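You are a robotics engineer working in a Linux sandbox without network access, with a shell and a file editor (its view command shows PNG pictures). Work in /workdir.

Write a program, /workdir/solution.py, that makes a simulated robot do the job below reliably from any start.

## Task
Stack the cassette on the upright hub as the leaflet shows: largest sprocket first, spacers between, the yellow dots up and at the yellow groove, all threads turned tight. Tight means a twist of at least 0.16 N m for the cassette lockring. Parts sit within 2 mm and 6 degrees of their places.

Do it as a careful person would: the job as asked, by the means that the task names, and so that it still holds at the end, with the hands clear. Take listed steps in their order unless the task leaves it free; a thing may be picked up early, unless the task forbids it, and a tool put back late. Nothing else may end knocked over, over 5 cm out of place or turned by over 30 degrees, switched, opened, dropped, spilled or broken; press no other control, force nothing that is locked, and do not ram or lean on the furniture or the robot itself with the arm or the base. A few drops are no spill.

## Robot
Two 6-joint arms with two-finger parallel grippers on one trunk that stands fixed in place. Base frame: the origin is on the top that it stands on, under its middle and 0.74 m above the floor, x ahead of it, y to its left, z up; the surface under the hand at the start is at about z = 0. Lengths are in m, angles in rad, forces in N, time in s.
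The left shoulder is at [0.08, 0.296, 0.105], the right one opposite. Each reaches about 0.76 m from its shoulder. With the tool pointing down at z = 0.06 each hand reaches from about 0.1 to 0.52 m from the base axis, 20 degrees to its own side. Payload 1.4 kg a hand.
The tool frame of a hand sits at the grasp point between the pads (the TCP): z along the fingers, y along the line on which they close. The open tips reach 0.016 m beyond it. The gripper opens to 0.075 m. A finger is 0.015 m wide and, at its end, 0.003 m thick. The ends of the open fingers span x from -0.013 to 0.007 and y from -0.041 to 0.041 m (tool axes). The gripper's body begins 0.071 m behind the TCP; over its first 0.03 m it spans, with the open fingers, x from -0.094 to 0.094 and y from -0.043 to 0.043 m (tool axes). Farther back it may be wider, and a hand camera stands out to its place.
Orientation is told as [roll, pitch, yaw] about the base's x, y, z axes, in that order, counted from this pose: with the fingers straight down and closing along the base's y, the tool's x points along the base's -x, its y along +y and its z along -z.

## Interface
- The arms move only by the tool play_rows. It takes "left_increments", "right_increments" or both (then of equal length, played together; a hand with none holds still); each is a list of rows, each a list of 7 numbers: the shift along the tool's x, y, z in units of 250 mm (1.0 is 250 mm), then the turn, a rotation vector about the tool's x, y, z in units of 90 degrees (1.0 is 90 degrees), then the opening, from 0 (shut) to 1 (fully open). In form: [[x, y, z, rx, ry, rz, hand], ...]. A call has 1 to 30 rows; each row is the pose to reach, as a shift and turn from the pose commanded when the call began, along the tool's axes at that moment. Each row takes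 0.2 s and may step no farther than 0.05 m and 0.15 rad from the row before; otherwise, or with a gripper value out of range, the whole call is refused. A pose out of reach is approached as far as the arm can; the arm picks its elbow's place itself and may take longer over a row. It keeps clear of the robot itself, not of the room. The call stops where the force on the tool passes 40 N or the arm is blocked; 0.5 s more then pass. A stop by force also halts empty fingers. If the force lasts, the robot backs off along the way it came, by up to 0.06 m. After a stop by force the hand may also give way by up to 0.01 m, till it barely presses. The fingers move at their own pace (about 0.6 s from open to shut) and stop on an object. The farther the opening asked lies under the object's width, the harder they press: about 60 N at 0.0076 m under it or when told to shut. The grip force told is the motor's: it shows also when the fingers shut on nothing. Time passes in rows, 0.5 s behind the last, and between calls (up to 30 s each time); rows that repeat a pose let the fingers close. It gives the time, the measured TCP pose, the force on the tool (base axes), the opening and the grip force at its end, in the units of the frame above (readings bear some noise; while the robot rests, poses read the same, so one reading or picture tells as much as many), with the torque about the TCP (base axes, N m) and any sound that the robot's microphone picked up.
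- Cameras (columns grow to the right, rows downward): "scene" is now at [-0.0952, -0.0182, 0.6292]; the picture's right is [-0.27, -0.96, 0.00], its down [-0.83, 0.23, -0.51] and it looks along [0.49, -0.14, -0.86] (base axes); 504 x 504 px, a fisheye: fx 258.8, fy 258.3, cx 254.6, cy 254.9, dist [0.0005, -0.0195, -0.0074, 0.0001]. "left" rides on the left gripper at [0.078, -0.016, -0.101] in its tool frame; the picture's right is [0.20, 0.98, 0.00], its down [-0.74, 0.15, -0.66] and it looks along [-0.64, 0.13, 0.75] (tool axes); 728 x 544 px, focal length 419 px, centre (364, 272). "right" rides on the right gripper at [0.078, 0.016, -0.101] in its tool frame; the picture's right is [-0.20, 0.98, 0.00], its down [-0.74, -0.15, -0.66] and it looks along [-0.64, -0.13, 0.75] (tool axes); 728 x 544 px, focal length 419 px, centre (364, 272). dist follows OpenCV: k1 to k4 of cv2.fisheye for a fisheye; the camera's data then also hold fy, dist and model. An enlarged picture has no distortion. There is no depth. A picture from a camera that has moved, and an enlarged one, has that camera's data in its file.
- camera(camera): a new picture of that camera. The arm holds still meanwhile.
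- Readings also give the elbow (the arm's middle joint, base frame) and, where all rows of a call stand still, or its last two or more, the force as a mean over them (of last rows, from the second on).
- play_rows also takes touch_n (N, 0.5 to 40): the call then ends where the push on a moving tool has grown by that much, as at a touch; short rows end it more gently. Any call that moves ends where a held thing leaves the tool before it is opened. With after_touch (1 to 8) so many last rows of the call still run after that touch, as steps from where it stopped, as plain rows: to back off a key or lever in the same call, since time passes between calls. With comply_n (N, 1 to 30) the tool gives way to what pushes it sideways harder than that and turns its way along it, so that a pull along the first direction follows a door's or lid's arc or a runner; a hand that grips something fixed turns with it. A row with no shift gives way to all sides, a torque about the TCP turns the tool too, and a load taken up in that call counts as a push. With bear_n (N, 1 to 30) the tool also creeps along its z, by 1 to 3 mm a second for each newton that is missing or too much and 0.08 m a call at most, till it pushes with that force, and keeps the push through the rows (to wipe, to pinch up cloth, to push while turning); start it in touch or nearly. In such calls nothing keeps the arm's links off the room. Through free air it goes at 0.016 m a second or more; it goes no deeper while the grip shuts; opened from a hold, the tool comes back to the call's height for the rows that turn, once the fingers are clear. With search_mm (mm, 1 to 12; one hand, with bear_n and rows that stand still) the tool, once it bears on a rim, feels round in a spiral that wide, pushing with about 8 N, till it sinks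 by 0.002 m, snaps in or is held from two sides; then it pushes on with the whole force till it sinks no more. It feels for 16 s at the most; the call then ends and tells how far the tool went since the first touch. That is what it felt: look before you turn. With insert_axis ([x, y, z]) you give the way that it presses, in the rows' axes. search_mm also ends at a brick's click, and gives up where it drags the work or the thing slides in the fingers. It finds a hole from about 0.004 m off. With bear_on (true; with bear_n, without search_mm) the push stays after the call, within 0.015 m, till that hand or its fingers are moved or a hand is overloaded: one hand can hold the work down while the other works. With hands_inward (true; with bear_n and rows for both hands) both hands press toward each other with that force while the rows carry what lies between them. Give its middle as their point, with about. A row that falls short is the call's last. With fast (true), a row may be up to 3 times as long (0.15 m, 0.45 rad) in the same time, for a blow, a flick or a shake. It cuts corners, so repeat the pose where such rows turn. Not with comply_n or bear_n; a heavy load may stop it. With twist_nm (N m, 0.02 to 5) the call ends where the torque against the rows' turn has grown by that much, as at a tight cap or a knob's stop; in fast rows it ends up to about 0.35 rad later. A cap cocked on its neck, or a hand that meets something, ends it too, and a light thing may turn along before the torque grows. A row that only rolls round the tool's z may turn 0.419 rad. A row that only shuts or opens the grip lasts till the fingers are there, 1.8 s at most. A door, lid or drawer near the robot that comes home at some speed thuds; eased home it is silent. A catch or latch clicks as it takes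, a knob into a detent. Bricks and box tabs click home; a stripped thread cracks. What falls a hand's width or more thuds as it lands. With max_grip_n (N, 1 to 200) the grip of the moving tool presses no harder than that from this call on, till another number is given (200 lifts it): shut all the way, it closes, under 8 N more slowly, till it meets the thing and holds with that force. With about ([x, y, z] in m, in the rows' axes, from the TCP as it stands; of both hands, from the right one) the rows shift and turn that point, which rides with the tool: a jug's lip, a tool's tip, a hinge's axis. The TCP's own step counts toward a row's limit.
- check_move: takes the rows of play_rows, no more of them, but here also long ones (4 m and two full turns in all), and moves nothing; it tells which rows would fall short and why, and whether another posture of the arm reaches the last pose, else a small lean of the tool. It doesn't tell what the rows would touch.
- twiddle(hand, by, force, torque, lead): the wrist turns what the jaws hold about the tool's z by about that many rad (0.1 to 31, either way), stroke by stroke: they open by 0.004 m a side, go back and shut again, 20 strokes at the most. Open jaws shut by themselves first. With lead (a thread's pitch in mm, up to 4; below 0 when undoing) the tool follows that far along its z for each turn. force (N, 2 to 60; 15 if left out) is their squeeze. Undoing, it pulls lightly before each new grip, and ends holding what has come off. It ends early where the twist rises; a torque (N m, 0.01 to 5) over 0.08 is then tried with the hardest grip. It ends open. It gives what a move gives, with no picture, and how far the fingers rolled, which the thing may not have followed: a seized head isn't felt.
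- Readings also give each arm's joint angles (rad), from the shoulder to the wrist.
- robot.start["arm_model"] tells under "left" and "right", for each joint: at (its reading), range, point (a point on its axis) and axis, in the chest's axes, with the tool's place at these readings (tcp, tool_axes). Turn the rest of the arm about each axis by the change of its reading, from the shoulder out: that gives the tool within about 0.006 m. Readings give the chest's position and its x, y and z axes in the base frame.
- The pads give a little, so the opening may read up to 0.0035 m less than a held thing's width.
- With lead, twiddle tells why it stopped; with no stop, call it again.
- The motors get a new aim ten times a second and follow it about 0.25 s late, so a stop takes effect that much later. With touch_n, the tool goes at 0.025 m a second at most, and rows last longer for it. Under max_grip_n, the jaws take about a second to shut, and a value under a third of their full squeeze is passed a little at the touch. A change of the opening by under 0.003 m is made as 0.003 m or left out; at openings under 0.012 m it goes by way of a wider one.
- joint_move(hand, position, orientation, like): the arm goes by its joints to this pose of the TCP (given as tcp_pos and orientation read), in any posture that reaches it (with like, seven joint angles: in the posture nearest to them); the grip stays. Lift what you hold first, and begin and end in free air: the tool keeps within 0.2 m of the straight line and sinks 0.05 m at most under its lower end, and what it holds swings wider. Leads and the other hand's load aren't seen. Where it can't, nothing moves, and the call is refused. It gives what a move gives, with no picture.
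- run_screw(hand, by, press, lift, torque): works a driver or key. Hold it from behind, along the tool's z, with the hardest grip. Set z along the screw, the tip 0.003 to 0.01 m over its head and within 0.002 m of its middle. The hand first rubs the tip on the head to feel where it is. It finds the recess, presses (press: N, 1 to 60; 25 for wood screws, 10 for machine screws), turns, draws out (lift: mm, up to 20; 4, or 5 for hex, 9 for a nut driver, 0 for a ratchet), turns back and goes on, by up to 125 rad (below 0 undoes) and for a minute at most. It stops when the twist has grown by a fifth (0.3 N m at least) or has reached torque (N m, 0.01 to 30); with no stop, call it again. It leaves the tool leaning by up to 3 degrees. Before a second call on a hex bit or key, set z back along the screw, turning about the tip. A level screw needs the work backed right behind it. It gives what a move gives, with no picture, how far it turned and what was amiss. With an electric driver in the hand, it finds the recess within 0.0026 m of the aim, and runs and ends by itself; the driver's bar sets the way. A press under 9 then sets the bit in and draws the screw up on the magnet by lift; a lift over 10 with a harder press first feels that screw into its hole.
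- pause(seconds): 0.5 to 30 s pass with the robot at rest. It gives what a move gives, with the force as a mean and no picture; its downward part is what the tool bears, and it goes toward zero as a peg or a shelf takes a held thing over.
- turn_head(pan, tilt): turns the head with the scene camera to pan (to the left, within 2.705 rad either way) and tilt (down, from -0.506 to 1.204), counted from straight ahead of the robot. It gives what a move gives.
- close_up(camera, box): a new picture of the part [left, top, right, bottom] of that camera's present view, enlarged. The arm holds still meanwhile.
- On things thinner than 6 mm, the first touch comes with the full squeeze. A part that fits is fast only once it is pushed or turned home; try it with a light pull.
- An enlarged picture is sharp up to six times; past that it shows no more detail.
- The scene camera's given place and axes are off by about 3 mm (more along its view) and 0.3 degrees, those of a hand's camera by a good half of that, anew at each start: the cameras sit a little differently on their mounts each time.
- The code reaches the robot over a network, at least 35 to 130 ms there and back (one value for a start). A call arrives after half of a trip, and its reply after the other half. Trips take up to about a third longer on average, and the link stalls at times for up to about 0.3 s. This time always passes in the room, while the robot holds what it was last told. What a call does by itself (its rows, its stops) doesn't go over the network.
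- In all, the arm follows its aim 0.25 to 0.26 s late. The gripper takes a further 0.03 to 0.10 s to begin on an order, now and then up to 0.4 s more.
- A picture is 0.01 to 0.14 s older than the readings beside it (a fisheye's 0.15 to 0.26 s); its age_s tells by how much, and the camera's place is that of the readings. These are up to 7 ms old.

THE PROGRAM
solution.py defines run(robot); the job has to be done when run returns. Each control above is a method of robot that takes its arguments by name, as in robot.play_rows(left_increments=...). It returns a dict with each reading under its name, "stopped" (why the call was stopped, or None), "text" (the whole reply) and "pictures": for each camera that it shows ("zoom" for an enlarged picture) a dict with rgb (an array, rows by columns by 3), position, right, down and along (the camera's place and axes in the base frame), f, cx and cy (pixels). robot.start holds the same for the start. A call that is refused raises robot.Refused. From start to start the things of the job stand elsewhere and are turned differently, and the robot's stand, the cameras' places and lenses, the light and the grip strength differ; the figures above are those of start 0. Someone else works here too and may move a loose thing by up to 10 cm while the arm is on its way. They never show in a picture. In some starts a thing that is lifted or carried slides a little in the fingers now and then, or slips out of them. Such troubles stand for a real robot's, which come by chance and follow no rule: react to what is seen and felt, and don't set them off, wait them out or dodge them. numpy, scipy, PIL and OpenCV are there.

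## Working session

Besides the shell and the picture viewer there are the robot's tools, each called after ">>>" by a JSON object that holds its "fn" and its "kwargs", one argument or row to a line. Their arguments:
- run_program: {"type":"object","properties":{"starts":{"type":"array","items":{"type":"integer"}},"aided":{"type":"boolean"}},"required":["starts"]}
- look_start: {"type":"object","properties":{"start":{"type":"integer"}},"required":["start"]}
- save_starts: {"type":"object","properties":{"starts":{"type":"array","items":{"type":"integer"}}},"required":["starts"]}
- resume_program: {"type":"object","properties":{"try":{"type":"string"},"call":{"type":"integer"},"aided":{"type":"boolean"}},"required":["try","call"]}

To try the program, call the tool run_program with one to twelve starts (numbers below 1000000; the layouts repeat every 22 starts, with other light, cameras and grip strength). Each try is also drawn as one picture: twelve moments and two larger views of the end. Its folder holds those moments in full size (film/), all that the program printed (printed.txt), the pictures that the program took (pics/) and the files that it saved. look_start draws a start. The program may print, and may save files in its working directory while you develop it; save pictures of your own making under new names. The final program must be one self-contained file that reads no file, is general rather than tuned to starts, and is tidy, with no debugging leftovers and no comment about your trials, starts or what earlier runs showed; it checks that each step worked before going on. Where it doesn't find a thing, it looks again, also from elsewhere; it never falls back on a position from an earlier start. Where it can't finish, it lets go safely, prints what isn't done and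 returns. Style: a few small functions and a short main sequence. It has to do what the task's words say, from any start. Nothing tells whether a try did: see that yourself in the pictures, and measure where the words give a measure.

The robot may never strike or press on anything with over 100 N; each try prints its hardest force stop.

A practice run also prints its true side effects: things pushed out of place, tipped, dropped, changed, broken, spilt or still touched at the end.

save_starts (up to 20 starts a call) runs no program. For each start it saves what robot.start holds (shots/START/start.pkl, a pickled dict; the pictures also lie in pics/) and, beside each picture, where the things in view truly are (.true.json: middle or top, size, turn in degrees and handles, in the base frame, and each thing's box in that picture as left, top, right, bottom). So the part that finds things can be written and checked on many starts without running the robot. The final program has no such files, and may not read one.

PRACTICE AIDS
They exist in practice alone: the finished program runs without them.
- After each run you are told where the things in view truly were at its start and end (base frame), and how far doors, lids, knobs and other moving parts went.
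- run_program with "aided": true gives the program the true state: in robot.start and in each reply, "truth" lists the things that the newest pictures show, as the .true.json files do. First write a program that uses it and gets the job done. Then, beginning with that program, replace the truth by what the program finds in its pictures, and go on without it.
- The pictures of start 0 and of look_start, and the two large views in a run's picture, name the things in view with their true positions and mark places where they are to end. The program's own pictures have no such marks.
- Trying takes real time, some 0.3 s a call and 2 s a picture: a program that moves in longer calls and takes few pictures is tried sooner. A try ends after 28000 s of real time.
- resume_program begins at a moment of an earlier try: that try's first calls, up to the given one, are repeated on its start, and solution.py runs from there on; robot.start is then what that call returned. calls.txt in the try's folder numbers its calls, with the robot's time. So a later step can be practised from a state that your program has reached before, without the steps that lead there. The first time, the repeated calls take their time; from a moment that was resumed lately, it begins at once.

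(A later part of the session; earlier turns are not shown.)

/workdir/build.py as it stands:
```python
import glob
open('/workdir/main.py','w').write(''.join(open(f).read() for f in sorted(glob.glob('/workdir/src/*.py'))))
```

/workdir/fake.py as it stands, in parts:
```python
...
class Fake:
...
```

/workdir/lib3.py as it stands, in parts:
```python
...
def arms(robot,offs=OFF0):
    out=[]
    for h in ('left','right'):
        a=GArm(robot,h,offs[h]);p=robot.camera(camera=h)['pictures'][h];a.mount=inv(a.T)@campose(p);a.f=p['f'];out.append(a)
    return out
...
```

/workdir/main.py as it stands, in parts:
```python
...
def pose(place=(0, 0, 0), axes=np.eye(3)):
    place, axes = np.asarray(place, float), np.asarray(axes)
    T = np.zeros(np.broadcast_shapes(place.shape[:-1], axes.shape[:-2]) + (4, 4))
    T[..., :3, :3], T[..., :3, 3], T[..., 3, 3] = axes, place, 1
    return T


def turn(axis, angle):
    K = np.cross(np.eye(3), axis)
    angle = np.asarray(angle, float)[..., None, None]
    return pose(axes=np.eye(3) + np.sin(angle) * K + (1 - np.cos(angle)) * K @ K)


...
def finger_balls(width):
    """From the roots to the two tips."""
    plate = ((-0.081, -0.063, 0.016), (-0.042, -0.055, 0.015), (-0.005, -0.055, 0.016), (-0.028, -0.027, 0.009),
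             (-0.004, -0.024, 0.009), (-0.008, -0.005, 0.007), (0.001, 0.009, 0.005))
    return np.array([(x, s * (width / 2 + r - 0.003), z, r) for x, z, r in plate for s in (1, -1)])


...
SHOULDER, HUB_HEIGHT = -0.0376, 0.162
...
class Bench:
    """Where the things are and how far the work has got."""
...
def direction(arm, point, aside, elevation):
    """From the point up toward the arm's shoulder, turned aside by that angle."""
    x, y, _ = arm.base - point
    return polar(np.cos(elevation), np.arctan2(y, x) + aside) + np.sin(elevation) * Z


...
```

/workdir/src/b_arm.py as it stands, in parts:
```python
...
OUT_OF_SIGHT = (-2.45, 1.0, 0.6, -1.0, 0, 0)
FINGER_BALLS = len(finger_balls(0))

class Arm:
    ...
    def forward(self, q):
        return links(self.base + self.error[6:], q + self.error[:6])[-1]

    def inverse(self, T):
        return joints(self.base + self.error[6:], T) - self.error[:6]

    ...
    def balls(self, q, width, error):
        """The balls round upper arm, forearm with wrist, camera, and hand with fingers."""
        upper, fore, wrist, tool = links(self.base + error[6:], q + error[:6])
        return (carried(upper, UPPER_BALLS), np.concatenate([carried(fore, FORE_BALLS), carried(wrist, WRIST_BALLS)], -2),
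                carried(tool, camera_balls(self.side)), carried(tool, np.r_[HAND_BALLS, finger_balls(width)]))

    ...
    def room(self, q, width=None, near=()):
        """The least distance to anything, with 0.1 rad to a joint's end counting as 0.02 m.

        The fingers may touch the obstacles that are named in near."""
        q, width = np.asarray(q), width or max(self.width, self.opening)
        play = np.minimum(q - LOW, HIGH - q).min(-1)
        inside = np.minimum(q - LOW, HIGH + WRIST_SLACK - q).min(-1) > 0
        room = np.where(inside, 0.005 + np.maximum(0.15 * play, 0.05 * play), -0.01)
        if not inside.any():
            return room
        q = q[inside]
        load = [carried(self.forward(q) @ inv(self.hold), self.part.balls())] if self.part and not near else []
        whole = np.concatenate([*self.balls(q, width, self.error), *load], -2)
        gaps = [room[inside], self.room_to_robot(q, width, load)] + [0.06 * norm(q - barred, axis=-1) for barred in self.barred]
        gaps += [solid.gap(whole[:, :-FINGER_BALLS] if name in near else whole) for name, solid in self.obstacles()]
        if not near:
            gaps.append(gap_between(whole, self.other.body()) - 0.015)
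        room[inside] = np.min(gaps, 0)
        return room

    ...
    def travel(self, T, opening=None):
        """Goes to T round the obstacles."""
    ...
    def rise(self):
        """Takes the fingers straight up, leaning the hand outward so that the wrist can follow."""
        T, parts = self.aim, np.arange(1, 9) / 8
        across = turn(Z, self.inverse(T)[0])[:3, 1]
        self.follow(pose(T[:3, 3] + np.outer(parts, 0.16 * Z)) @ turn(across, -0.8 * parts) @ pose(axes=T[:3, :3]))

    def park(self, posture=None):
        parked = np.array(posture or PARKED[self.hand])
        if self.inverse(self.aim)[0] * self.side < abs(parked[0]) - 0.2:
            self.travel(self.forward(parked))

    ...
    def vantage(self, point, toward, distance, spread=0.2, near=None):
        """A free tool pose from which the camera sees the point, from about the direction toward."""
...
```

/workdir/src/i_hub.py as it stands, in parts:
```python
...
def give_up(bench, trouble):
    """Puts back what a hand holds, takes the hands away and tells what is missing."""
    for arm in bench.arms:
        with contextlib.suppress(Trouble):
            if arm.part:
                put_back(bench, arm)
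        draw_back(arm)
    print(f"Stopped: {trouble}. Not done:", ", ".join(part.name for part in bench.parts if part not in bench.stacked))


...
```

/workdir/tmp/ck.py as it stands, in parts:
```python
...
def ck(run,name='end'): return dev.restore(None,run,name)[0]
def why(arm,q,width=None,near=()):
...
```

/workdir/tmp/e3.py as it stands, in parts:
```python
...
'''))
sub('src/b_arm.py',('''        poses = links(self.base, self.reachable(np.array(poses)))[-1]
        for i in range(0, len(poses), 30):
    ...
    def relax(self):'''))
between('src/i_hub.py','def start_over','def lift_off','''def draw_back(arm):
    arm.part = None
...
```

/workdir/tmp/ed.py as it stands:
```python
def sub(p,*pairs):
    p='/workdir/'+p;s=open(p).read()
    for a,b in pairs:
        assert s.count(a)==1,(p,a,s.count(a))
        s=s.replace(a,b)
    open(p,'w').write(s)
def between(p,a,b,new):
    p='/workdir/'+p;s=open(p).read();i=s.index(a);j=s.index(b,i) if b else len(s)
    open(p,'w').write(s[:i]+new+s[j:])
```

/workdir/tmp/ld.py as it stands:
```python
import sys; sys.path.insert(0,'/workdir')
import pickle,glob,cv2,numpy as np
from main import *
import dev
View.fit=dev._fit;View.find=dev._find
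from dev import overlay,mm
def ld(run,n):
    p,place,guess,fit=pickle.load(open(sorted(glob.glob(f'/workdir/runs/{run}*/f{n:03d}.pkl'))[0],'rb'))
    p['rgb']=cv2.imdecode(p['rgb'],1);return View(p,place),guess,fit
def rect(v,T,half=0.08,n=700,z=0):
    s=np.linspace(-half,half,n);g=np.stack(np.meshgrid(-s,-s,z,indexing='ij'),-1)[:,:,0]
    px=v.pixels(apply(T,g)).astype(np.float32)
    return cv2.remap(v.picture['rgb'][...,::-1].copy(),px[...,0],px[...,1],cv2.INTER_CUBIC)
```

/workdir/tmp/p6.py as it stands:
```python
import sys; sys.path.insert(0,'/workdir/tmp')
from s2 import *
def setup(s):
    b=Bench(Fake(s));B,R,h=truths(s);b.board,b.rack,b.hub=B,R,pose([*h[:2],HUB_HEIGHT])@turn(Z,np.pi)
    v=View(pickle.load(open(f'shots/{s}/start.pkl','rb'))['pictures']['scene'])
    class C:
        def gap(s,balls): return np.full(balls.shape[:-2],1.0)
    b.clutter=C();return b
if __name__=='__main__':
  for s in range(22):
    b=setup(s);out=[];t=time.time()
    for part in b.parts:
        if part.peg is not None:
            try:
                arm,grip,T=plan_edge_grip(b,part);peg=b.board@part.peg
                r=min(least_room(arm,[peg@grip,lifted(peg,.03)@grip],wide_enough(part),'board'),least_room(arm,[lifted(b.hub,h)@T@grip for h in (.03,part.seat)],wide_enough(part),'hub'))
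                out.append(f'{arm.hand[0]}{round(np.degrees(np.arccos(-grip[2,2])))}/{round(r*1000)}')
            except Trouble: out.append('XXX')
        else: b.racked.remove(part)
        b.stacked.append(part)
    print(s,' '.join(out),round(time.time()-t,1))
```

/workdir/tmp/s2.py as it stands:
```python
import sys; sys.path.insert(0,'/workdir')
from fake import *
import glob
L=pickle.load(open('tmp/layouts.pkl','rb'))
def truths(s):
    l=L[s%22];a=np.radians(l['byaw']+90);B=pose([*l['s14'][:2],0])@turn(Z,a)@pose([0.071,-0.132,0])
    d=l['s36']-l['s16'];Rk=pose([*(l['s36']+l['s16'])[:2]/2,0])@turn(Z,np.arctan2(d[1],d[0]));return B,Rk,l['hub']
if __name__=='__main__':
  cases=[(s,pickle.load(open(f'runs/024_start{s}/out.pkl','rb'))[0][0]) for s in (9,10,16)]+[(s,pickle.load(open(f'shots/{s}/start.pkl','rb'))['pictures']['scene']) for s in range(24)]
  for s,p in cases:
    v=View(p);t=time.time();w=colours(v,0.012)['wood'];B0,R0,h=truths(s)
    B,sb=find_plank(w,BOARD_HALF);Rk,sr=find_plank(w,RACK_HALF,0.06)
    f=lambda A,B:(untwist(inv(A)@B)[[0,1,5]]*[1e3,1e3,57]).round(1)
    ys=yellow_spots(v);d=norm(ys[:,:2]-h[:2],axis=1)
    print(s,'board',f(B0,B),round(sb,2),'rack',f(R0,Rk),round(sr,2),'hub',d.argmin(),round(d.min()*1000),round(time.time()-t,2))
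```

>>> {"fn": "run_program", "kwargs": {
  "starts": [110,111,115,119,123,125,126,128]
}}

```text
start 110: the program ran to its end; ended at 14 s after 8 calls; force stops 0; side effects: none; picture: runs/040_start110/film.png
truly, at the start (base frame, m): thirty six tooth sprocket middle [0.486, 0.287, 0.086], turned 95.0 degrees; thirty two tooth sprocket middle [0.448, 0.283, 0.078], turned 95.0 degrees; sprocket spacer middle [0.42, -0.158, 0.027], turned -95.0 degrees; twenty eight tooth sprocket middle [0.41, 0.28, 0.07], turned 95.0 degrees; sprocket spacer middle [0.414, -0.229, 0.027], turned -95.0 degrees; twenty four tooth sprocket middle [0.372, 0.277, 0.062], turned 95.0 degrees; sprocket spacer middle [0.408, -0.301, 0.027], turned -95.0 degrees; twenty one tooth sprocket middle [0.333, 0.274, 0.056], turned 95.0 degrees; sprocket spacer middle [0.402, -0.373, 0.027], turned -95.0 degrees; eighteen tooth sprocket middle [0.295, 0.27, 0.05], turned 95.0 degrees; sprocket spacer middle [0.353, -0.116, 0.027], turned -95.0 degrees; sixteen tooth sprocket middle [0.257, 0.267, 0.046], turned 95.0 degrees; sprocket spacer middle [0.347, -0.188, 0.027], turned -95.0 degrees; fourteen tooth sprocket middle [0.273, -0.086, 0.025], turned -95.0 degrees; sprocket spacer middle [0.341, -0.26, 0.027], turned -95.0 degrees; twelve tooth sprocket middle [0.266, -0.175, 0.025], turned -95.0 degrees
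truly, at the end (base frame, m): thirty six tooth sprocket middle [0.486, 0.287, 0.086], turned 95.0 degrees; thirty two tooth sprocket middle [0.448, 0.283, 0.078], turned 95.0 degrees; sprocket spacer middle [0.42, -0.158, 0.027], turned -95.0 degrees; twenty eight tooth sprocket middle [0.41, 0.28, 0.07], turned 95.0 degrees; sprocket spacer middle [0.414, -0.229, 0.027], turned -95.0 degrees; twenty four tooth sprocket middle [0.372, 0.277, 0.062], turned 95.0 degrees; sprocket spacer middle [0.408, -0.301, 0.027], turned -95.0 degrees; twenty one tooth sprocket middle [0.333, 0.274, 0.056], turned 95.0 degrees; sprocket spacer middle [0.402, -0.373, 0.027], turned -95.0 degrees; eighteen tooth sprocket middle [0.295, 0.27, 0.05], turned 95.0 degrees; sprocket spacer middle [0.353, -0.116, 0.027], turned -95.0 degrees; sixteen tooth sprocket middle [0.257, 0.267, 0.046], turned 95.0 degrees; sprocket spacer middle [0.347, -0.188, 0.027], turned -95.0 degrees; fourteen tooth sprocket middle [0.273, -0.086, 0.025], turned -95.0 degrees; sprocket spacer middle [0.341, -0.26, 0.027], turned -95.0 degrees; twelve tooth sprocket middle [0.266, -0.175, 0.025], turned -95.0 degrees
Stopped: the left arm finds no free way. Not done: the 36 tooth sprocket, spacer 1, the 32 tooth sprocket, spacer 2, the 28 tooth sprocket, spacer 3, the 24 tooth sprocket, spacer 4, the 21 tooth sprocket, spacer 5, the 18 tooth sprocket, spacer 6, the 16 tooth sprocket, spacer 7, the 14 tooth sprocket, spacer 8, the 12 tooth sprocket, spacer 9, the 11 tooth sprocket, the lockring

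start 111: the program ran to its end; ended at 15 s after 8 calls; force stops 0; side effects: none; picture: runs/040_start111/film.png
truly, at the start (base frame, m): thirty six tooth sprocket middle [0.319, -0.04, 0.086], turned 94.0 degrees; thirty two tooth sprocket middle [0.281, -0.043, 0.078], turned 94.0 degrees; twenty eight tooth sprocket middle [0.243, -0.046, 0.07], turned 94.0 degrees; sprocket spacer middle [0.35, -0.448, 0.027], turned -81.0 degrees; twenty four tooth sprocket middle [0.204, -0.049, 0.062], turned 94.0 degrees; twenty one tooth sprocket middle [0.166, -0.052, 0.056], turned 94.0 degrees; sprocket spacer middle [0.372, -0.59, 0.027], turned -81.0 degrees; eighteen tooth sprocket middle [0.128, -0.055, 0.05], turned 94.0 degrees; sixteen tooth sprocket middle [0.09, -0.058, 0.046], turned 94.0 degrees; sprocket spacer middle [0.276, -0.423, 0.027], turned -81.0 degrees; fourteen tooth sprocket middle [0.18, -0.34, 0.025], turned -81.0 degrees; sprocket spacer middle [0.286, -0.494, 0.027], turned -81.0 degrees; twelve tooth sprocket middle [0.194, -0.429, 0.025], turned -81.0 degrees; sprocket spacer middle [0.297, -0.565, 0.027], turned -81.0 degrees; eleven tooth sprocket middle [0.206, -0.513, 0.026], turned -81.0 degrees; cassette lockring middle [0.219, -0.597, 0.025], turned -81.0 degrees
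truly, at the end (base frame, m): thirty six tooth sprocket middle [0.319, -0.04, 0.086], turned 94.0 degrees; thirty two tooth sprocket middle [0.281, -0.043, 0.078], turned 94.0 degrees; twenty eight tooth sprocket middle [0.243, -0.046, 0.07], turned 94.0 degrees; twenty four tooth sprocket middle [0.204, -0.049, 0.062], turned 94.0 degrees; sprocket spacer middle [0.361, -0.519, 0.027], turned -81.0 degrees; twenty one tooth sprocket middle [0.166, -0.052, 0.056], turned 94.0 degrees; sprocket spacer middle [0.372, -0.59, 0.027], turned -81.0 degrees; eighteen tooth sprocket middle [0.128, -0.055, 0.05], turned 94.0 degrees; sixteen tooth sprocket middle [0.09, -0.058, 0.046], turned 94.0 degrees; fourteen tooth sprocket middle [0.18, -0.34, 0.025], turned -81.0 degrees; sprocket spacer middle [0.297, -0.565, 0.027], turned -81.0 degrees; bronze sleeve middle [0.35, 0.275, 0.053], turned -90.0 degrees; red pedal body middle [0.425, 0.275, 0.06], turned -90.0 degrees; amber reflector middle [0.35, 0.327, 0.039], turned -90.0 degrees; amber reflector middle [0.35, 0.223, 0.039], turned -90.0 degrees; dust cap middle [0.285, 0.245, 0.022], turned -90.0 degrees
Stopped: the left arm finds no free way. Not done: the 36 tooth sprocket, spacer 1, the 32 tooth sprocket, spacer 2, the 28 tooth sprocket, spacer 3, the 24 tooth sprocket, spacer 4, the 21 tooth sprocket, spacer 5, the 18 tooth sprocket, spacer 6, the 16 tooth sprocket, spacer 7, the 14 tooth sprocket, spacer 8, the 12 tooth sprocket, spacer 9, the 11 tooth sprocket, the lockring

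start 115: the program ran to its end; ended at 14 s after 8 calls; force stops 0; side effects: none; picture: runs/040_start115/film.png
truly, at the start (base frame, m): thirty six tooth sprocket middle [0.415, 0.208, 0.086], turned 118.0 degrees; sprocket spacer middle [0.354, -0.196, 0.027], turned -84.0 degrees; thirty two tooth sprocket middle [0.381, 0.19, 0.078], turned 118.0 degrees; sprocket spacer middle [0.361, -0.268, 0.027], turned -84.0 degrees; twenty eight tooth sprocket middle [0.347, 0.172, 0.07], turned 118.0 degrees; sprocket spacer middle [0.368, -0.339, 0.027], turned -84.0 degrees; twenty four tooth sprocket middle [0.314, 0.154, 0.062], turned 118.0 degrees; sprocket spacer middle [0.375, -0.411, 0.027], turned -84.0 degrees; twenty one tooth sprocket middle [0.279, 0.136, 0.056], turned 118.0 degrees; sprocket spacer middle [0.382, -0.483, 0.027], turned -84.0 degrees; eighteen tooth sprocket middle [0.246, 0.118, 0.05], turned 118.0 degrees; sixteen tooth sprocket middle [0.212, 0.1, 0.046], turned 118.0 degrees; fourteen tooth sprocket middle [0.204, -0.223, 0.025], turned -84.0 degrees; twelve tooth sprocket middle [0.213, -0.312, 0.025], turned -84.0 degrees; sprocket spacer middle [0.309, -0.454, 0.027], turned -84.0 degrees; cassette lockring middle [0.23, -0.482, 0.025], turned -84.0 degrees
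truly, at the end (base frame, m): thirty six tooth sprocket middle [0.415, 0.208, 0.086], turned 118.0 degrees; thirty two tooth sprocket middle [0.381, 0.19, 0.078], turned 118.0 degrees; twenty eight tooth sprocket middle [0.347, 0.172, 0.07], turned 118.0 degrees; twenty four tooth sprocket middle [0.314, 0.154, 0.062], turned 118.0 degrees; twenty one tooth sprocket middle [0.279, 0.136, 0.056], turned 118.0 degrees; eighteen tooth sprocket middle [0.246, 0.118, 0.05], turned 118.0 degrees; sixteen tooth sprocket middle [0.212, 0.1, 0.046], turned 118.0 degrees; fourteen tooth sprocket middle [0.204, -0.223, 0.025], turned -84.0 degrees; twelve tooth sprocket middle [0.213, -0.312, 0.025], turned -84.0 degrees; eleven tooth sprocket middle [0.221, -0.397, 0.026], turned -84.0 degrees; cassette lockring middle [0.23, -0.482, 0.025], turned -84.0 degrees; cassette leaflet middle [0.549, -0.241, 0.133], turned -90.0 degrees; bronze sleeve middle [0.35, 0.375, 0.053], turned -90.0 degrees; amber reflector middle [0.35, 0.323, 0.039], turned -90.0 degrees; dust cap middle [0.285, 0.345, 0.022], turned -90.0 degrees; spacer board middle [0.289, -0.347, 0.015], turned -84.0 degrees
Stopped: the left arm finds no free way. Not done: the 36 tooth sprocket, spacer 1, the 32 tooth sprocket, spacer 2, the 28 tooth sprocket, spacer 3, the 24 tooth sprocket, spacer 4, the 21 tooth sprocket, spacer 5, the 18 tooth sprocket, spacer 6, the 16 tooth sprocket, spacer 7, the 14 tooth sprocket, spacer 8, the 12 tooth sprocket, spacer 9, the 11 tooth sprocket, the lockring

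start 119: the program ran to its end; ended at 14 s after 8 calls; force stops 0; side effects: none; picture: runs/040_start119/film.png
truly, at the start (base frame, m): thirty six tooth sprocket middle [0.506, 0.307, 0.086], turned 90.0 degrees; thirty two tooth sprocket middle [0.467, 0.307, 0.078], turned 90.0 degrees; twenty eight tooth sprocket middle [0.429, 0.307, 0.07], turned 90.0 degrees; sprocket spacer middle [0.354, -0.199, 0.027], turned -91.0 degrees; twenty four tooth sprocket middle [0.391, 0.307, 0.062], turned 90.0 degrees; sprocket spacer middle [0.352, -0.271, 0.027], turned -91.0 degrees; twenty one tooth sprocket middle [0.352, 0.308, 0.056], turned 90.0 degrees; sprocket spacer middle [0.351, -0.343, 0.027], turned -91.0 degrees; eighteen tooth sprocket middle [0.314, 0.308, 0.05], turned 90.0 degrees; sprocket spacer middle [0.287, -0.089, 0.027], turned -91.0 degrees; sixteen tooth sprocket middle [0.276, 0.308, 0.046], turned 90.0 degrees; sprocket spacer middle [0.285, -0.161, 0.027], turned -91.0 degrees; fourteen tooth sprocket middle [0.206, -0.063, 0.025], turned -91.0 degrees; twelve tooth sprocket middle [0.203, -0.153, 0.025], turned -91.0 degrees; eleven tooth sprocket middle [0.201, -0.238, 0.026], turned -91.0 degrees; cassette lockring middle [0.199, -0.323, 0.025], turned -91.0 degrees
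truly, at the end (base frame, m): thirty six tooth sprocket middle [0.506, 0.307, 0.086], turned 90.0 degrees; thirty two tooth sprocket middle [0.467, 0.307, 0.078], turned 90.0 degrees; twenty eight tooth sprocket middle [0.429, 0.307, 0.07], turned 90.0 degrees; twenty four tooth sprocket middle [0.391, 0.307, 0.062], turned 90.0 degrees; twenty one tooth sprocket middle [0.352, 0.308, 0.056], turned 90.0 degrees; eighteen tooth sprocket middle [0.314, 0.308, 0.05], turned 90.0 degrees; sprocket spacer middle [0.287, -0.089, 0.027], turned -91.0 degrees; sixteen tooth sprocket middle [0.276, 0.308, 0.046], turned 90.0 degrees; sprocket spacer middle [0.285, -0.161, 0.027], turned -91.0 degrees; fourteen tooth sprocket middle [0.206, -0.063, 0.025], turned -91.0 degrees; twelve tooth sprocket middle [0.203, -0.153, 0.025], turned -91.0 degrees; eleven tooth sprocket middle [0.201, -0.238, 0.026], turned -91.0 degrees; cassette lockring middle [0.199, -0.323, 0.025], turned -91.0 degrees; sprocket board middle [0.39, 0.308, 0.014], turned -90.0 degrees; spacer board middle [0.274, -0.197, 0.015], turned -91.0 degrees; cassette leaflet middle [0.538, -0.095, 0.133], turned -86.0 degrees
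Stopped: the left arm finds no free way. Not done: the 36 tooth sprocket, spacer 1, the 32 tooth sprocket, spacer 2, the 28 tooth sprocket, spacer 3, the 24 tooth sprocket, spacer 4, the 21 tooth sprocket, spacer 5, the 18 tooth sprocket, spacer 6, the 16 tooth sprocket, spacer 7, the 14 tooth sprocket, spacer 8, the 12 tooth sprocket, spacer 9, the 11 tooth sprocket, the lockring

start 123: the program ran to its end; ended at 15 s after 8 calls; force stops 0; side effects: none; picture: runs/040_start123/film.png
truly, at the start (base frame, m): thirty six tooth sprocket middle [0.468, 0.111, 0.086], turned 71.0 degrees; thirty two tooth sprocket middle [0.432, 0.123, 0.078], turned 71.0 degrees; sprocket spacer middle [0.342, -0.309, 0.027], turned -79.0 degrees; twenty eight tooth sprocket middle [0.396, 0.136, 0.07], turned 71.0 degrees; sprocket spacer middle [0.355, -0.38, 0.027], turned -79.0 degrees; twenty four tooth sprocket middle [0.36, 0.149, 0.062], turned 71.0 degrees; sprocket spacer middle [0.369, -0.45, 0.027], turned -79.0 degrees; twenty one tooth sprocket middle [0.323, 0.162, 0.056], turned 71.0 degrees; sprocket spacer middle [0.383, -0.521, 0.027], turned -79.0 degrees; eighteen tooth sprocket middle [0.287, 0.174, 0.05], turned 71.0 degrees; sprocket spacer middle [0.266, -0.287, 0.027], turned -79.0 degrees; sixteen tooth sprocket middle [0.251, 0.187, 0.046], turned 71.0 degrees; sprocket spacer middle [0.28, -0.358, 0.027], turned -79.0 degrees; fourteen tooth sprocket middle [0.181, -0.279, 0.025], turned -79.0 degrees; sprocket spacer middle [0.294, -0.428, 0.027], turned -79.0 degrees; twelve tooth sprocket middle [0.198, -0.368, 0.025], turned -79.0 degrees
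truly, at the end (base frame, m): thirty six tooth sprocket middle [0.468, 0.111, 0.086], turned 71.0 degrees; thirty two tooth sprocket middle [0.432, 0.123, 0.078], turned 71.0 degrees; twenty eight tooth sprocket middle [0.396, 0.136, 0.07], turned 71.0 degrees; twenty four tooth sprocket middle [0.36, 0.149, 0.062], turned 71.0 degrees; twenty one tooth sprocket middle [0.323, 0.162, 0.056], turned 71.0 degrees; eighteen tooth sprocket middle [0.287, 0.174, 0.05], turned 71.0 degrees; sixteen tooth sprocket middle [0.251, 0.187, 0.046], turned 71.0 degrees; fourteen tooth sprocket middle [0.181, -0.279, 0.025], turned -79.0 degrees; twelve tooth sprocket middle [0.198, -0.368, 0.025], turned -79.0 degrees; eleven tooth sprocket middle [0.214, -0.451, 0.026], turned -79.0 degrees; cassette lockring middle [0.231, -0.534, 0.025], turned -79.0 degrees; bronze sleeve middle [0.35, 0.375, 0.053], turned -90.0 degrees; red pedal body middle [0.425, 0.375, 0.06], turned -90.0 degrees; amber reflector middle [0.35, 0.323, 0.039], turned -90.0 degrees; amber reflector middle [0.35, 0.427, 0.039], turned -90.0 degrees; dust cap middle [0.285, 0.345, 0.022], turned -90.0 degrees
Stopped: the left arm finds no free way. Not done: the 36 tooth sprocket, spacer 1, the 32 tooth sprocket, spacer 2, the 28 tooth sprocket, spacer 3, the 24 tooth sprocket, spacer 4, the 21 tooth sprocket, spacer 5, the 18 tooth sprocket, spacer 6, the 16 tooth sprocket, spacer 7, the 14 tooth sprocket, spacer 8, the 12 tooth sprocket, spacer 9, the 11 tooth sprocket, the lockring

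start 125: the program ran to its end; ended at 15 s after 8 calls; force stops 0; side effects: none; picture: runs/040_start125/film.png
truly, at the start (base frame, m): thirty six tooth sprocket middle [0.35, 0.157, 0.086], turned 108.0 degrees; sprocket spacer middle [0.379, -0.174, 0.027], turned -92.0 degrees; thirty two tooth sprocket middle [0.314, 0.145, 0.078], turned 108.0 degrees; sprocket spacer middle [0.376, -0.246, 0.027], turned -92.0 degrees; twenty eight tooth sprocket middle [0.277, 0.133, 0.07], turned 109.0 degrees; sprocket spacer middle [0.373, -0.318, 0.027], turned -92.0 degrees; twenty four tooth sprocket middle [0.241, 0.121, 0.062], turned 108.0 degrees; sprocket spacer middle [0.371, -0.39, 0.027], turned -92.0 degrees; twenty one tooth sprocket middle [0.204, 0.109, 0.056], turned 108.0 degrees; sprocket spacer middle [0.368, -0.462, 0.027], turned -92.0 degrees; eighteen tooth sprocket middle [0.168, 0.097, 0.05], turned 108.0 degrees; sixteen tooth sprocket middle [0.132, 0.085, 0.046], turned 108.0 degrees; fourteen tooth sprocket middle [0.227, -0.18, 0.025], turned -92.0 degrees; twelve tooth sprocket middle [0.223, -0.27, 0.025], turned -92.0 degrees; sprocket spacer middle [0.299, -0.423, 0.027], turned -92.0 degrees; eleven tooth sprocket middle [0.22, -0.355, 0.026], turned -92.0 degrees
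truly, at the end (base frame, m): thirty six tooth sprocket middle [0.35, 0.157, 0.086], turned 108.0 degrees; thirty two tooth sprocket middle [0.314, 0.145, 0.078], turned 108.0 degrees; twenty eight tooth sprocket middle [0.277, 0.133, 0.07], turned 109.0 degrees; twenty four tooth sprocket middle [0.241, 0.121, 0.062], turned 108.0 degrees; twenty one tooth sprocket middle [0.204, 0.109, 0.056], turned 108.0 degrees; eighteen tooth sprocket middle [0.168, 0.097, 0.05], turned 108.0 degrees; sixteen tooth sprocket middle [0.132, 0.085, 0.046], turned 108.0 degrees; fourteen tooth sprocket middle [0.227, -0.18, 0.025], turned -92.0 degrees; twelve tooth sprocket middle [0.223, -0.27, 0.025], turned -92.0 degrees; eleven tooth sprocket middle [0.22, -0.355, 0.026], turned -92.0 degrees; cassette lockring middle [0.217, -0.44, 0.025], turned -92.0 degrees; red pedal body middle [0.375, 0.425, 0.06], turned -90.0 degrees; amber reflector middle [0.3, 0.373, 0.039], turned -90.0 degrees; bronze sleeve middle [0.3, 0.425, 0.053], turned -90.0 degrees; spacer board middle [0.293, -0.315, 0.015], turned -92.0 degrees; cassette leaflet middle [0.55, -0.147, 0.133], turned -85.0 degrees
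Stopped: the left arm finds no free way. Not done: the 36 tooth sprocket, spacer 1, the 32 tooth sprocket, spacer 2, the 28 tooth sprocket, spacer 3, the 24 tooth sprocket, spacer 4, the 21 tooth sprocket, spacer 5, the 18 tooth sprocket, spacer 6, the 16 tooth sprocket, spacer 7, the 14 tooth sprocket, spacer 8, the 12 tooth sprocket, spacer 9, the 11 tooth sprocket, the lockring

start 126: the program ran to its end; ended at 14 s after 8 calls; force stops 0; side effects: none; picture: runs/040_start126/film.png
truly, at the start (base frame, m): thirty six tooth sprocket middle [0.382, -0.173, 0.086], turned 102.0 degrees; thirty two tooth sprocket middle [0.345, -0.181, 0.078], turned 102.0 degrees; twenty eight tooth sprocket middle [0.307, -0.189, 0.07], turned 102.0 degrees; twenty four tooth sprocket middle [0.27, -0.197, 0.062], turned 102.0 degrees; twenty one tooth sprocket middle [0.232, -0.206, 0.056], turned 102.0 degrees; eighteen tooth sprocket middle [0.195, -0.214, 0.05], turned 102.0 degrees; sixteen tooth sprocket middle [0.158, -0.222, 0.046], turned 102.0 degrees; fourteen tooth sprocket middle [0.129, -0.539, 0.025], turned -115.0 degrees; twelve tooth sprocket middle [0.091, -0.621, 0.025], turned -115.0 degrees; eleven tooth sprocket middle [0.055, -0.698, 0.026], turned -115.0 degrees; cassette lockring middle [0.02, -0.775, 0.025], turned -115.0 degrees; pedal leaflet middle [0.549, 0.275, 0.133], turned -90.0 degrees; sprocket board middle [0.269, -0.197, 0.014], turned -78.0 degrees; red pedal body middle [0.375, 0.525, 0.06], turned -90.0 degrees; left pedal board middle [0.28, 0.525, 0.021], turned -90.0 degrees; red pedal body middle [0.375, 0.025, 0.06], turned -90.0 degrees
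truly, at the end (base frame, m): thirty six tooth sprocket middle [0.382, -0.173, 0.086], turned 102.0 degrees; thirty two tooth sprocket middle [0.345, -0.181, 0.078], turned 102.0 degrees; twenty eight tooth sprocket middle [0.307, -0.189, 0.07], turned 102.0 degrees; twenty four tooth sprocket middle [0.27, -0.197, 0.062], turned 102.0 degrees; twenty one tooth sprocket middle [0.232, -0.206, 0.056], turned 102.0 degrees; eighteen tooth sprocket middle [0.195, -0.214, 0.05], turned 102.0 degrees; sixteen tooth sprocket middle [0.158, -0.222, 0.046], turned 102.0 degrees; twelve tooth sprocket middle [0.091, -0.621, 0.025], turned -115.0 degrees; eleven tooth sprocket middle [0.055, -0.698, 0.026], turned -115.0 degrees; cassette lockring middle [0.02, -0.775, 0.025], turned -115.0 degrees; pedal leaflet middle [0.549, 0.275, 0.133], turned -90.0 degrees; sprocket board middle [0.269, -0.197, 0.014], turned -78.0 degrees; red pedal body middle [0.375, 0.525, 0.06], turned -90.0 degrees; bronze sleeve middle [0.3, 0.525, 0.053], turned -90.0 degrees; red pedal body middle [0.375, 0.025, 0.06], turned -90.0 degrees; bronze sleeve middle [0.3, 0.025, 0.053], turned -90.0 degrees
Stopped: the left arm finds no free way. Not done: the 36 tooth sprocket, spacer 1, the 32 tooth sprocket, spacer 2, the 28 tooth sprocket, spacer 3, the 24 tooth sprocket, spacer 4, the 21 tooth sprocket, spacer 5, the 18 tooth sprocket, spacer 6, the 16 tooth sprocket, spacer 7, the 14 tooth sprocket, spacer 8, the 12 tooth sprocket, spacer 9, the 11 tooth sprocket, the lockring

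start 128: the program ran to its end; ended at 14 s after 8 calls; force stops 0; side effects: none; picture: runs/040_start128/film.png
truly, at the start (base frame, m): thirty six tooth sprocket middle [0.452, -0.024, 0.086], turned 93.0 degrees; sprocket spacer middle [0.319, -0.333, 0.027], turned -85.0 degrees; thirty two tooth sprocket middle [0.414, -0.026, 0.078], turned 93.0 degrees; sprocket spacer middle [0.325, -0.405, 0.027], turned -85.0 degrees; twenty eight tooth sprocket middle [0.376, -0.028, 0.07], turned 93.0 degrees; sprocket spacer middle [0.331, -0.476, 0.027], turned -85.0 degrees; twenty four tooth sprocket middle [0.338, -0.03, 0.062], turned 93.0 degrees; sprocket spacer middle [0.337, -0.548, 0.027], turned -85.0 degrees; twenty one tooth sprocket middle [0.299, -0.032, 0.056], turned 93.0 degrees; sprocket spacer middle [0.344, -0.62, 0.027], turned -85.0 degrees; eighteen tooth sprocket middle [0.261, -0.034, 0.05], turned 93.0 degrees; sprocket spacer middle [0.252, -0.375, 0.027], turned -85.0 degrees; sixteen tooth sprocket middle [0.223, -0.036, 0.046], turned 93.0 degrees; sprocket spacer middle [0.258, -0.447, 0.027], turned -85.0 degrees; fourteen tooth sprocket middle [0.169, -0.358, 0.025], turned -85.0 degrees; sprocket spacer middle [0.265, -0.518, 0.027], turned -85.0 degrees
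truly, at the end (base frame, m): thirty six tooth sprocket middle [0.452, -0.024, 0.086], turned 93.0 degrees; thirty two tooth sprocket middle [0.414, -0.026, 0.078], turned 93.0 degrees; twenty eight tooth sprocket middle [0.376, -0.028, 0.07], turned 93.0 degrees; sprocket spacer middle [0.331, -0.476, 0.027], turned -85.0 degrees; twenty four tooth sprocket middle [0.338, -0.03, 0.062], turned 93.0 degrees; sprocket spacer middle [0.337, -0.548, 0.027], turned -85.0 degrees; twenty one tooth sprocket middle [0.299, -0.032, 0.056], turned 93.0 degrees; sprocket spacer middle [0.344, -0.62, 0.027], turned -85.0 degrees; eighteen tooth sprocket middle [0.261, -0.034, 0.05], turned 93.0 degrees; sprocket spacer middle [0.252, -0.375, 0.027], turned -85.0 degrees; sixteen tooth sprocket middle [0.223, -0.036, 0.046], turned 93.0 degrees; sprocket spacer middle [0.258, -0.447, 0.027], turned -85.0 degrees; fourteen tooth sprocket middle [0.169, -0.358, 0.025], turned -85.0 degrees; sprocket spacer middle [0.265, -0.518, 0.027], turned -85.0 degrees; sprocket spacer middle [0.271, -0.59, 0.027], turned -85.0 degrees; bronze sleeve middle [0.35, 0.275, 0.053], turned -90.0 degrees
Stopped: the left arm finds no free way. Not done: the 36 tooth sprocket, spacer 1, the 32 tooth sprocket, spacer 2, the 28 tooth sprocket, spacer 3, the 24 tooth sprocket, spacer 4, the 21 tooth sprocket, spacer 5, the 18 tooth sprocket, spacer 6, the 16 tooth sprocket, spacer 7, the 14 tooth sprocket, spacer 8, the 12 tooth sprocket, spacer 9, the 11 tooth sprocket, the lockring
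```

```bash
cd /workdir && cat runs/040_start110/log.txt | cut -c1-200; cd tmp; cat > w3.py <<'E'
from ck import *
b=ck('040_start110');a=b.arms[0]
q=a.inverse(a.aim);print(q,why(a,q));q=np.array(PARKED['left']);print(q,why(a,q),a.inverse(a.forward(q)))
a=b.arms[1]
q=a.inverse(a.aim);print(q,why(a,q));q=np.array(OUT_OF_SIGHT);print(q,why(a,q),a.inverse(a.forward(q)))
E
python3 -W ignore w3.py
```

```text
[1 0s 2r] f001 __init__ share 0.93 off [ 0.3 -0.2 -1. ] [-0.  0. -0.] at [387.7 221.  129.8]
[2 0s 3r] f002 __init__ share 0.96 off [-0.6  0.   2.7] [-0. -0.  0.] at [ 398.4 -297.4  119.1]
[4 5s 13r]   ?? trouble ('the left arm finds no free way',) ['route', 'travel', 'park', 'survey', 'prepare', 'run']
[4 5s 13r] TROUBLE the left arm finds no free way ['survey', 'park', 'travel', 'route']
[4 5s 13r] CHECKPOINT end call 4
[8 14s 19r] mem 123 cpu 5.2927196
[-0.21 -0.15  1.45  1.07 -0.   -0.21] (14.4, [('upper/unknown', 14.4), ('upper/room', 69.0), ('play', 75.0), ('fing/unknown', 90.6)])
[ 1.8 -0.3  1.5  0.5  0.   0. ] (35.8, [('upper/unknown', 35.8), ('upper/room', 69.0), ('play', 122.0), ('fing/room', 126.2)]) [ 1.8 -0.3  1.5  0.5 -0.   0. ]
[ 0.01 -0.16  1.48  1.05  0.01 -0.01] (14.0, [('upper/unknown', 14.0), ('upper/room', 69.0), ('play', 77.9), ('fing/unknown', 89.0)])
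[-2.45  1.    0.6  -1.    0.    0.  ] (24.5, [('play', 24.5), ('upper/unknown', 49.4), ('upper/room', 69.0), ('hand/upper', 226.2)]) [-2.45  1.    0.6  -1.   -0.   -0.  ]
```

```bash
cd /workdir && cat > tmp/e4.py <<'E'
from ed import *
sub('src/b_arm.py',('''        whole = np.concatenate([*self.balls(q, width, self.error), *load], -2)
''','''        whole = np.concatenate([*self.balls(q, width, self.error), *load], -2)[:, SHOULDER_BALLS:]
'''),('FINGER_BALLS = len(finger_balls(0))','SHOULDER_BALLS, FINGER_BALLS = 2, len(finger_balls(0))'))
E
cd tmp && python3 e4.py && cd .. && python3 build.py && cat > tmp/p8.py <<'E'
import sys; sys.path.insert(0,'/workdir/tmp')
from p6 import *
for s in range(22):
    t=time.time();b=Bench(Fake(s));b.robot.r['text']=''
    for a in b.arms: a.rise()
    b.arms[0].park();b.arms[1].park(OUT_OF_SIGHT)
    B,R,h=truths(s);b.board,b.rack,b.hub=B,R,pose([*h[:2],HUB_HEIGHT])@turn(Z,np.pi);b.clutter=setup(s).clutter
    out=[]
    for arm in b.arms[::-1]:
        arm.other.park();middle=b.hub[:3,3]-0.01*Z
        for aside, elevation in ((0, 0.9), (0.9, 0.6), (-0.9, 0.6)):
            try: arm.travel(arm.vantage(middle, direction(arm, middle, aside, elevation), 0.17));out.append('.')
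            except Trouble as e: out.append(str(e))
    print(s,''.join(out),b.robot.rows,round(time.time()-t,1),end='; ')
E
python3 -W ignore tmp/p8.py; rm -rf runs/040_*/pics
```

```text
0 ...... 233 2.3; 1 ...... 216 2.5; 2 ...... 227 2.3; 3 ...... 234 1.8; 4 ...... 218 1.9; 5 ...... 232 2.1; 6 ...... 233 2.2; 7 ...... 238 1.5; 8 ...... 232 2.9; 9 ...... 229 2.2; 10 ...... 203 2.3; 11 ...... 226 2.2; 12 ...... 218 2.1; 13 ...... 223 2.1; 14 ...... 233 2.1; 15 ...... 224 2.2; 16 ...... 224 1.7; 17 ...... 220 2.3; 18 ...... 214 1.9; 19 ...... 226 2.1; 20 ...... 224 2.3; 21 ...... 228 2.2; 
```

```bash
cd /workdir && cat > tmp/e5.py <<'E'
from ed import *
sub('src/i_hub.py',('''    print(f"Stopped: {trouble}. Not done:", ", ".join(part.name for part in bench.parts if part not in bench.stacked))
''','''    print(f"Stopped: {trouble}. Not done: {bench.parts[len(bench.stacked)].name} and all that comes after it.")
'''))
E
cd tmp && python3 e5.py && cd .. && python3 build.py
```

```text
(no output)
```

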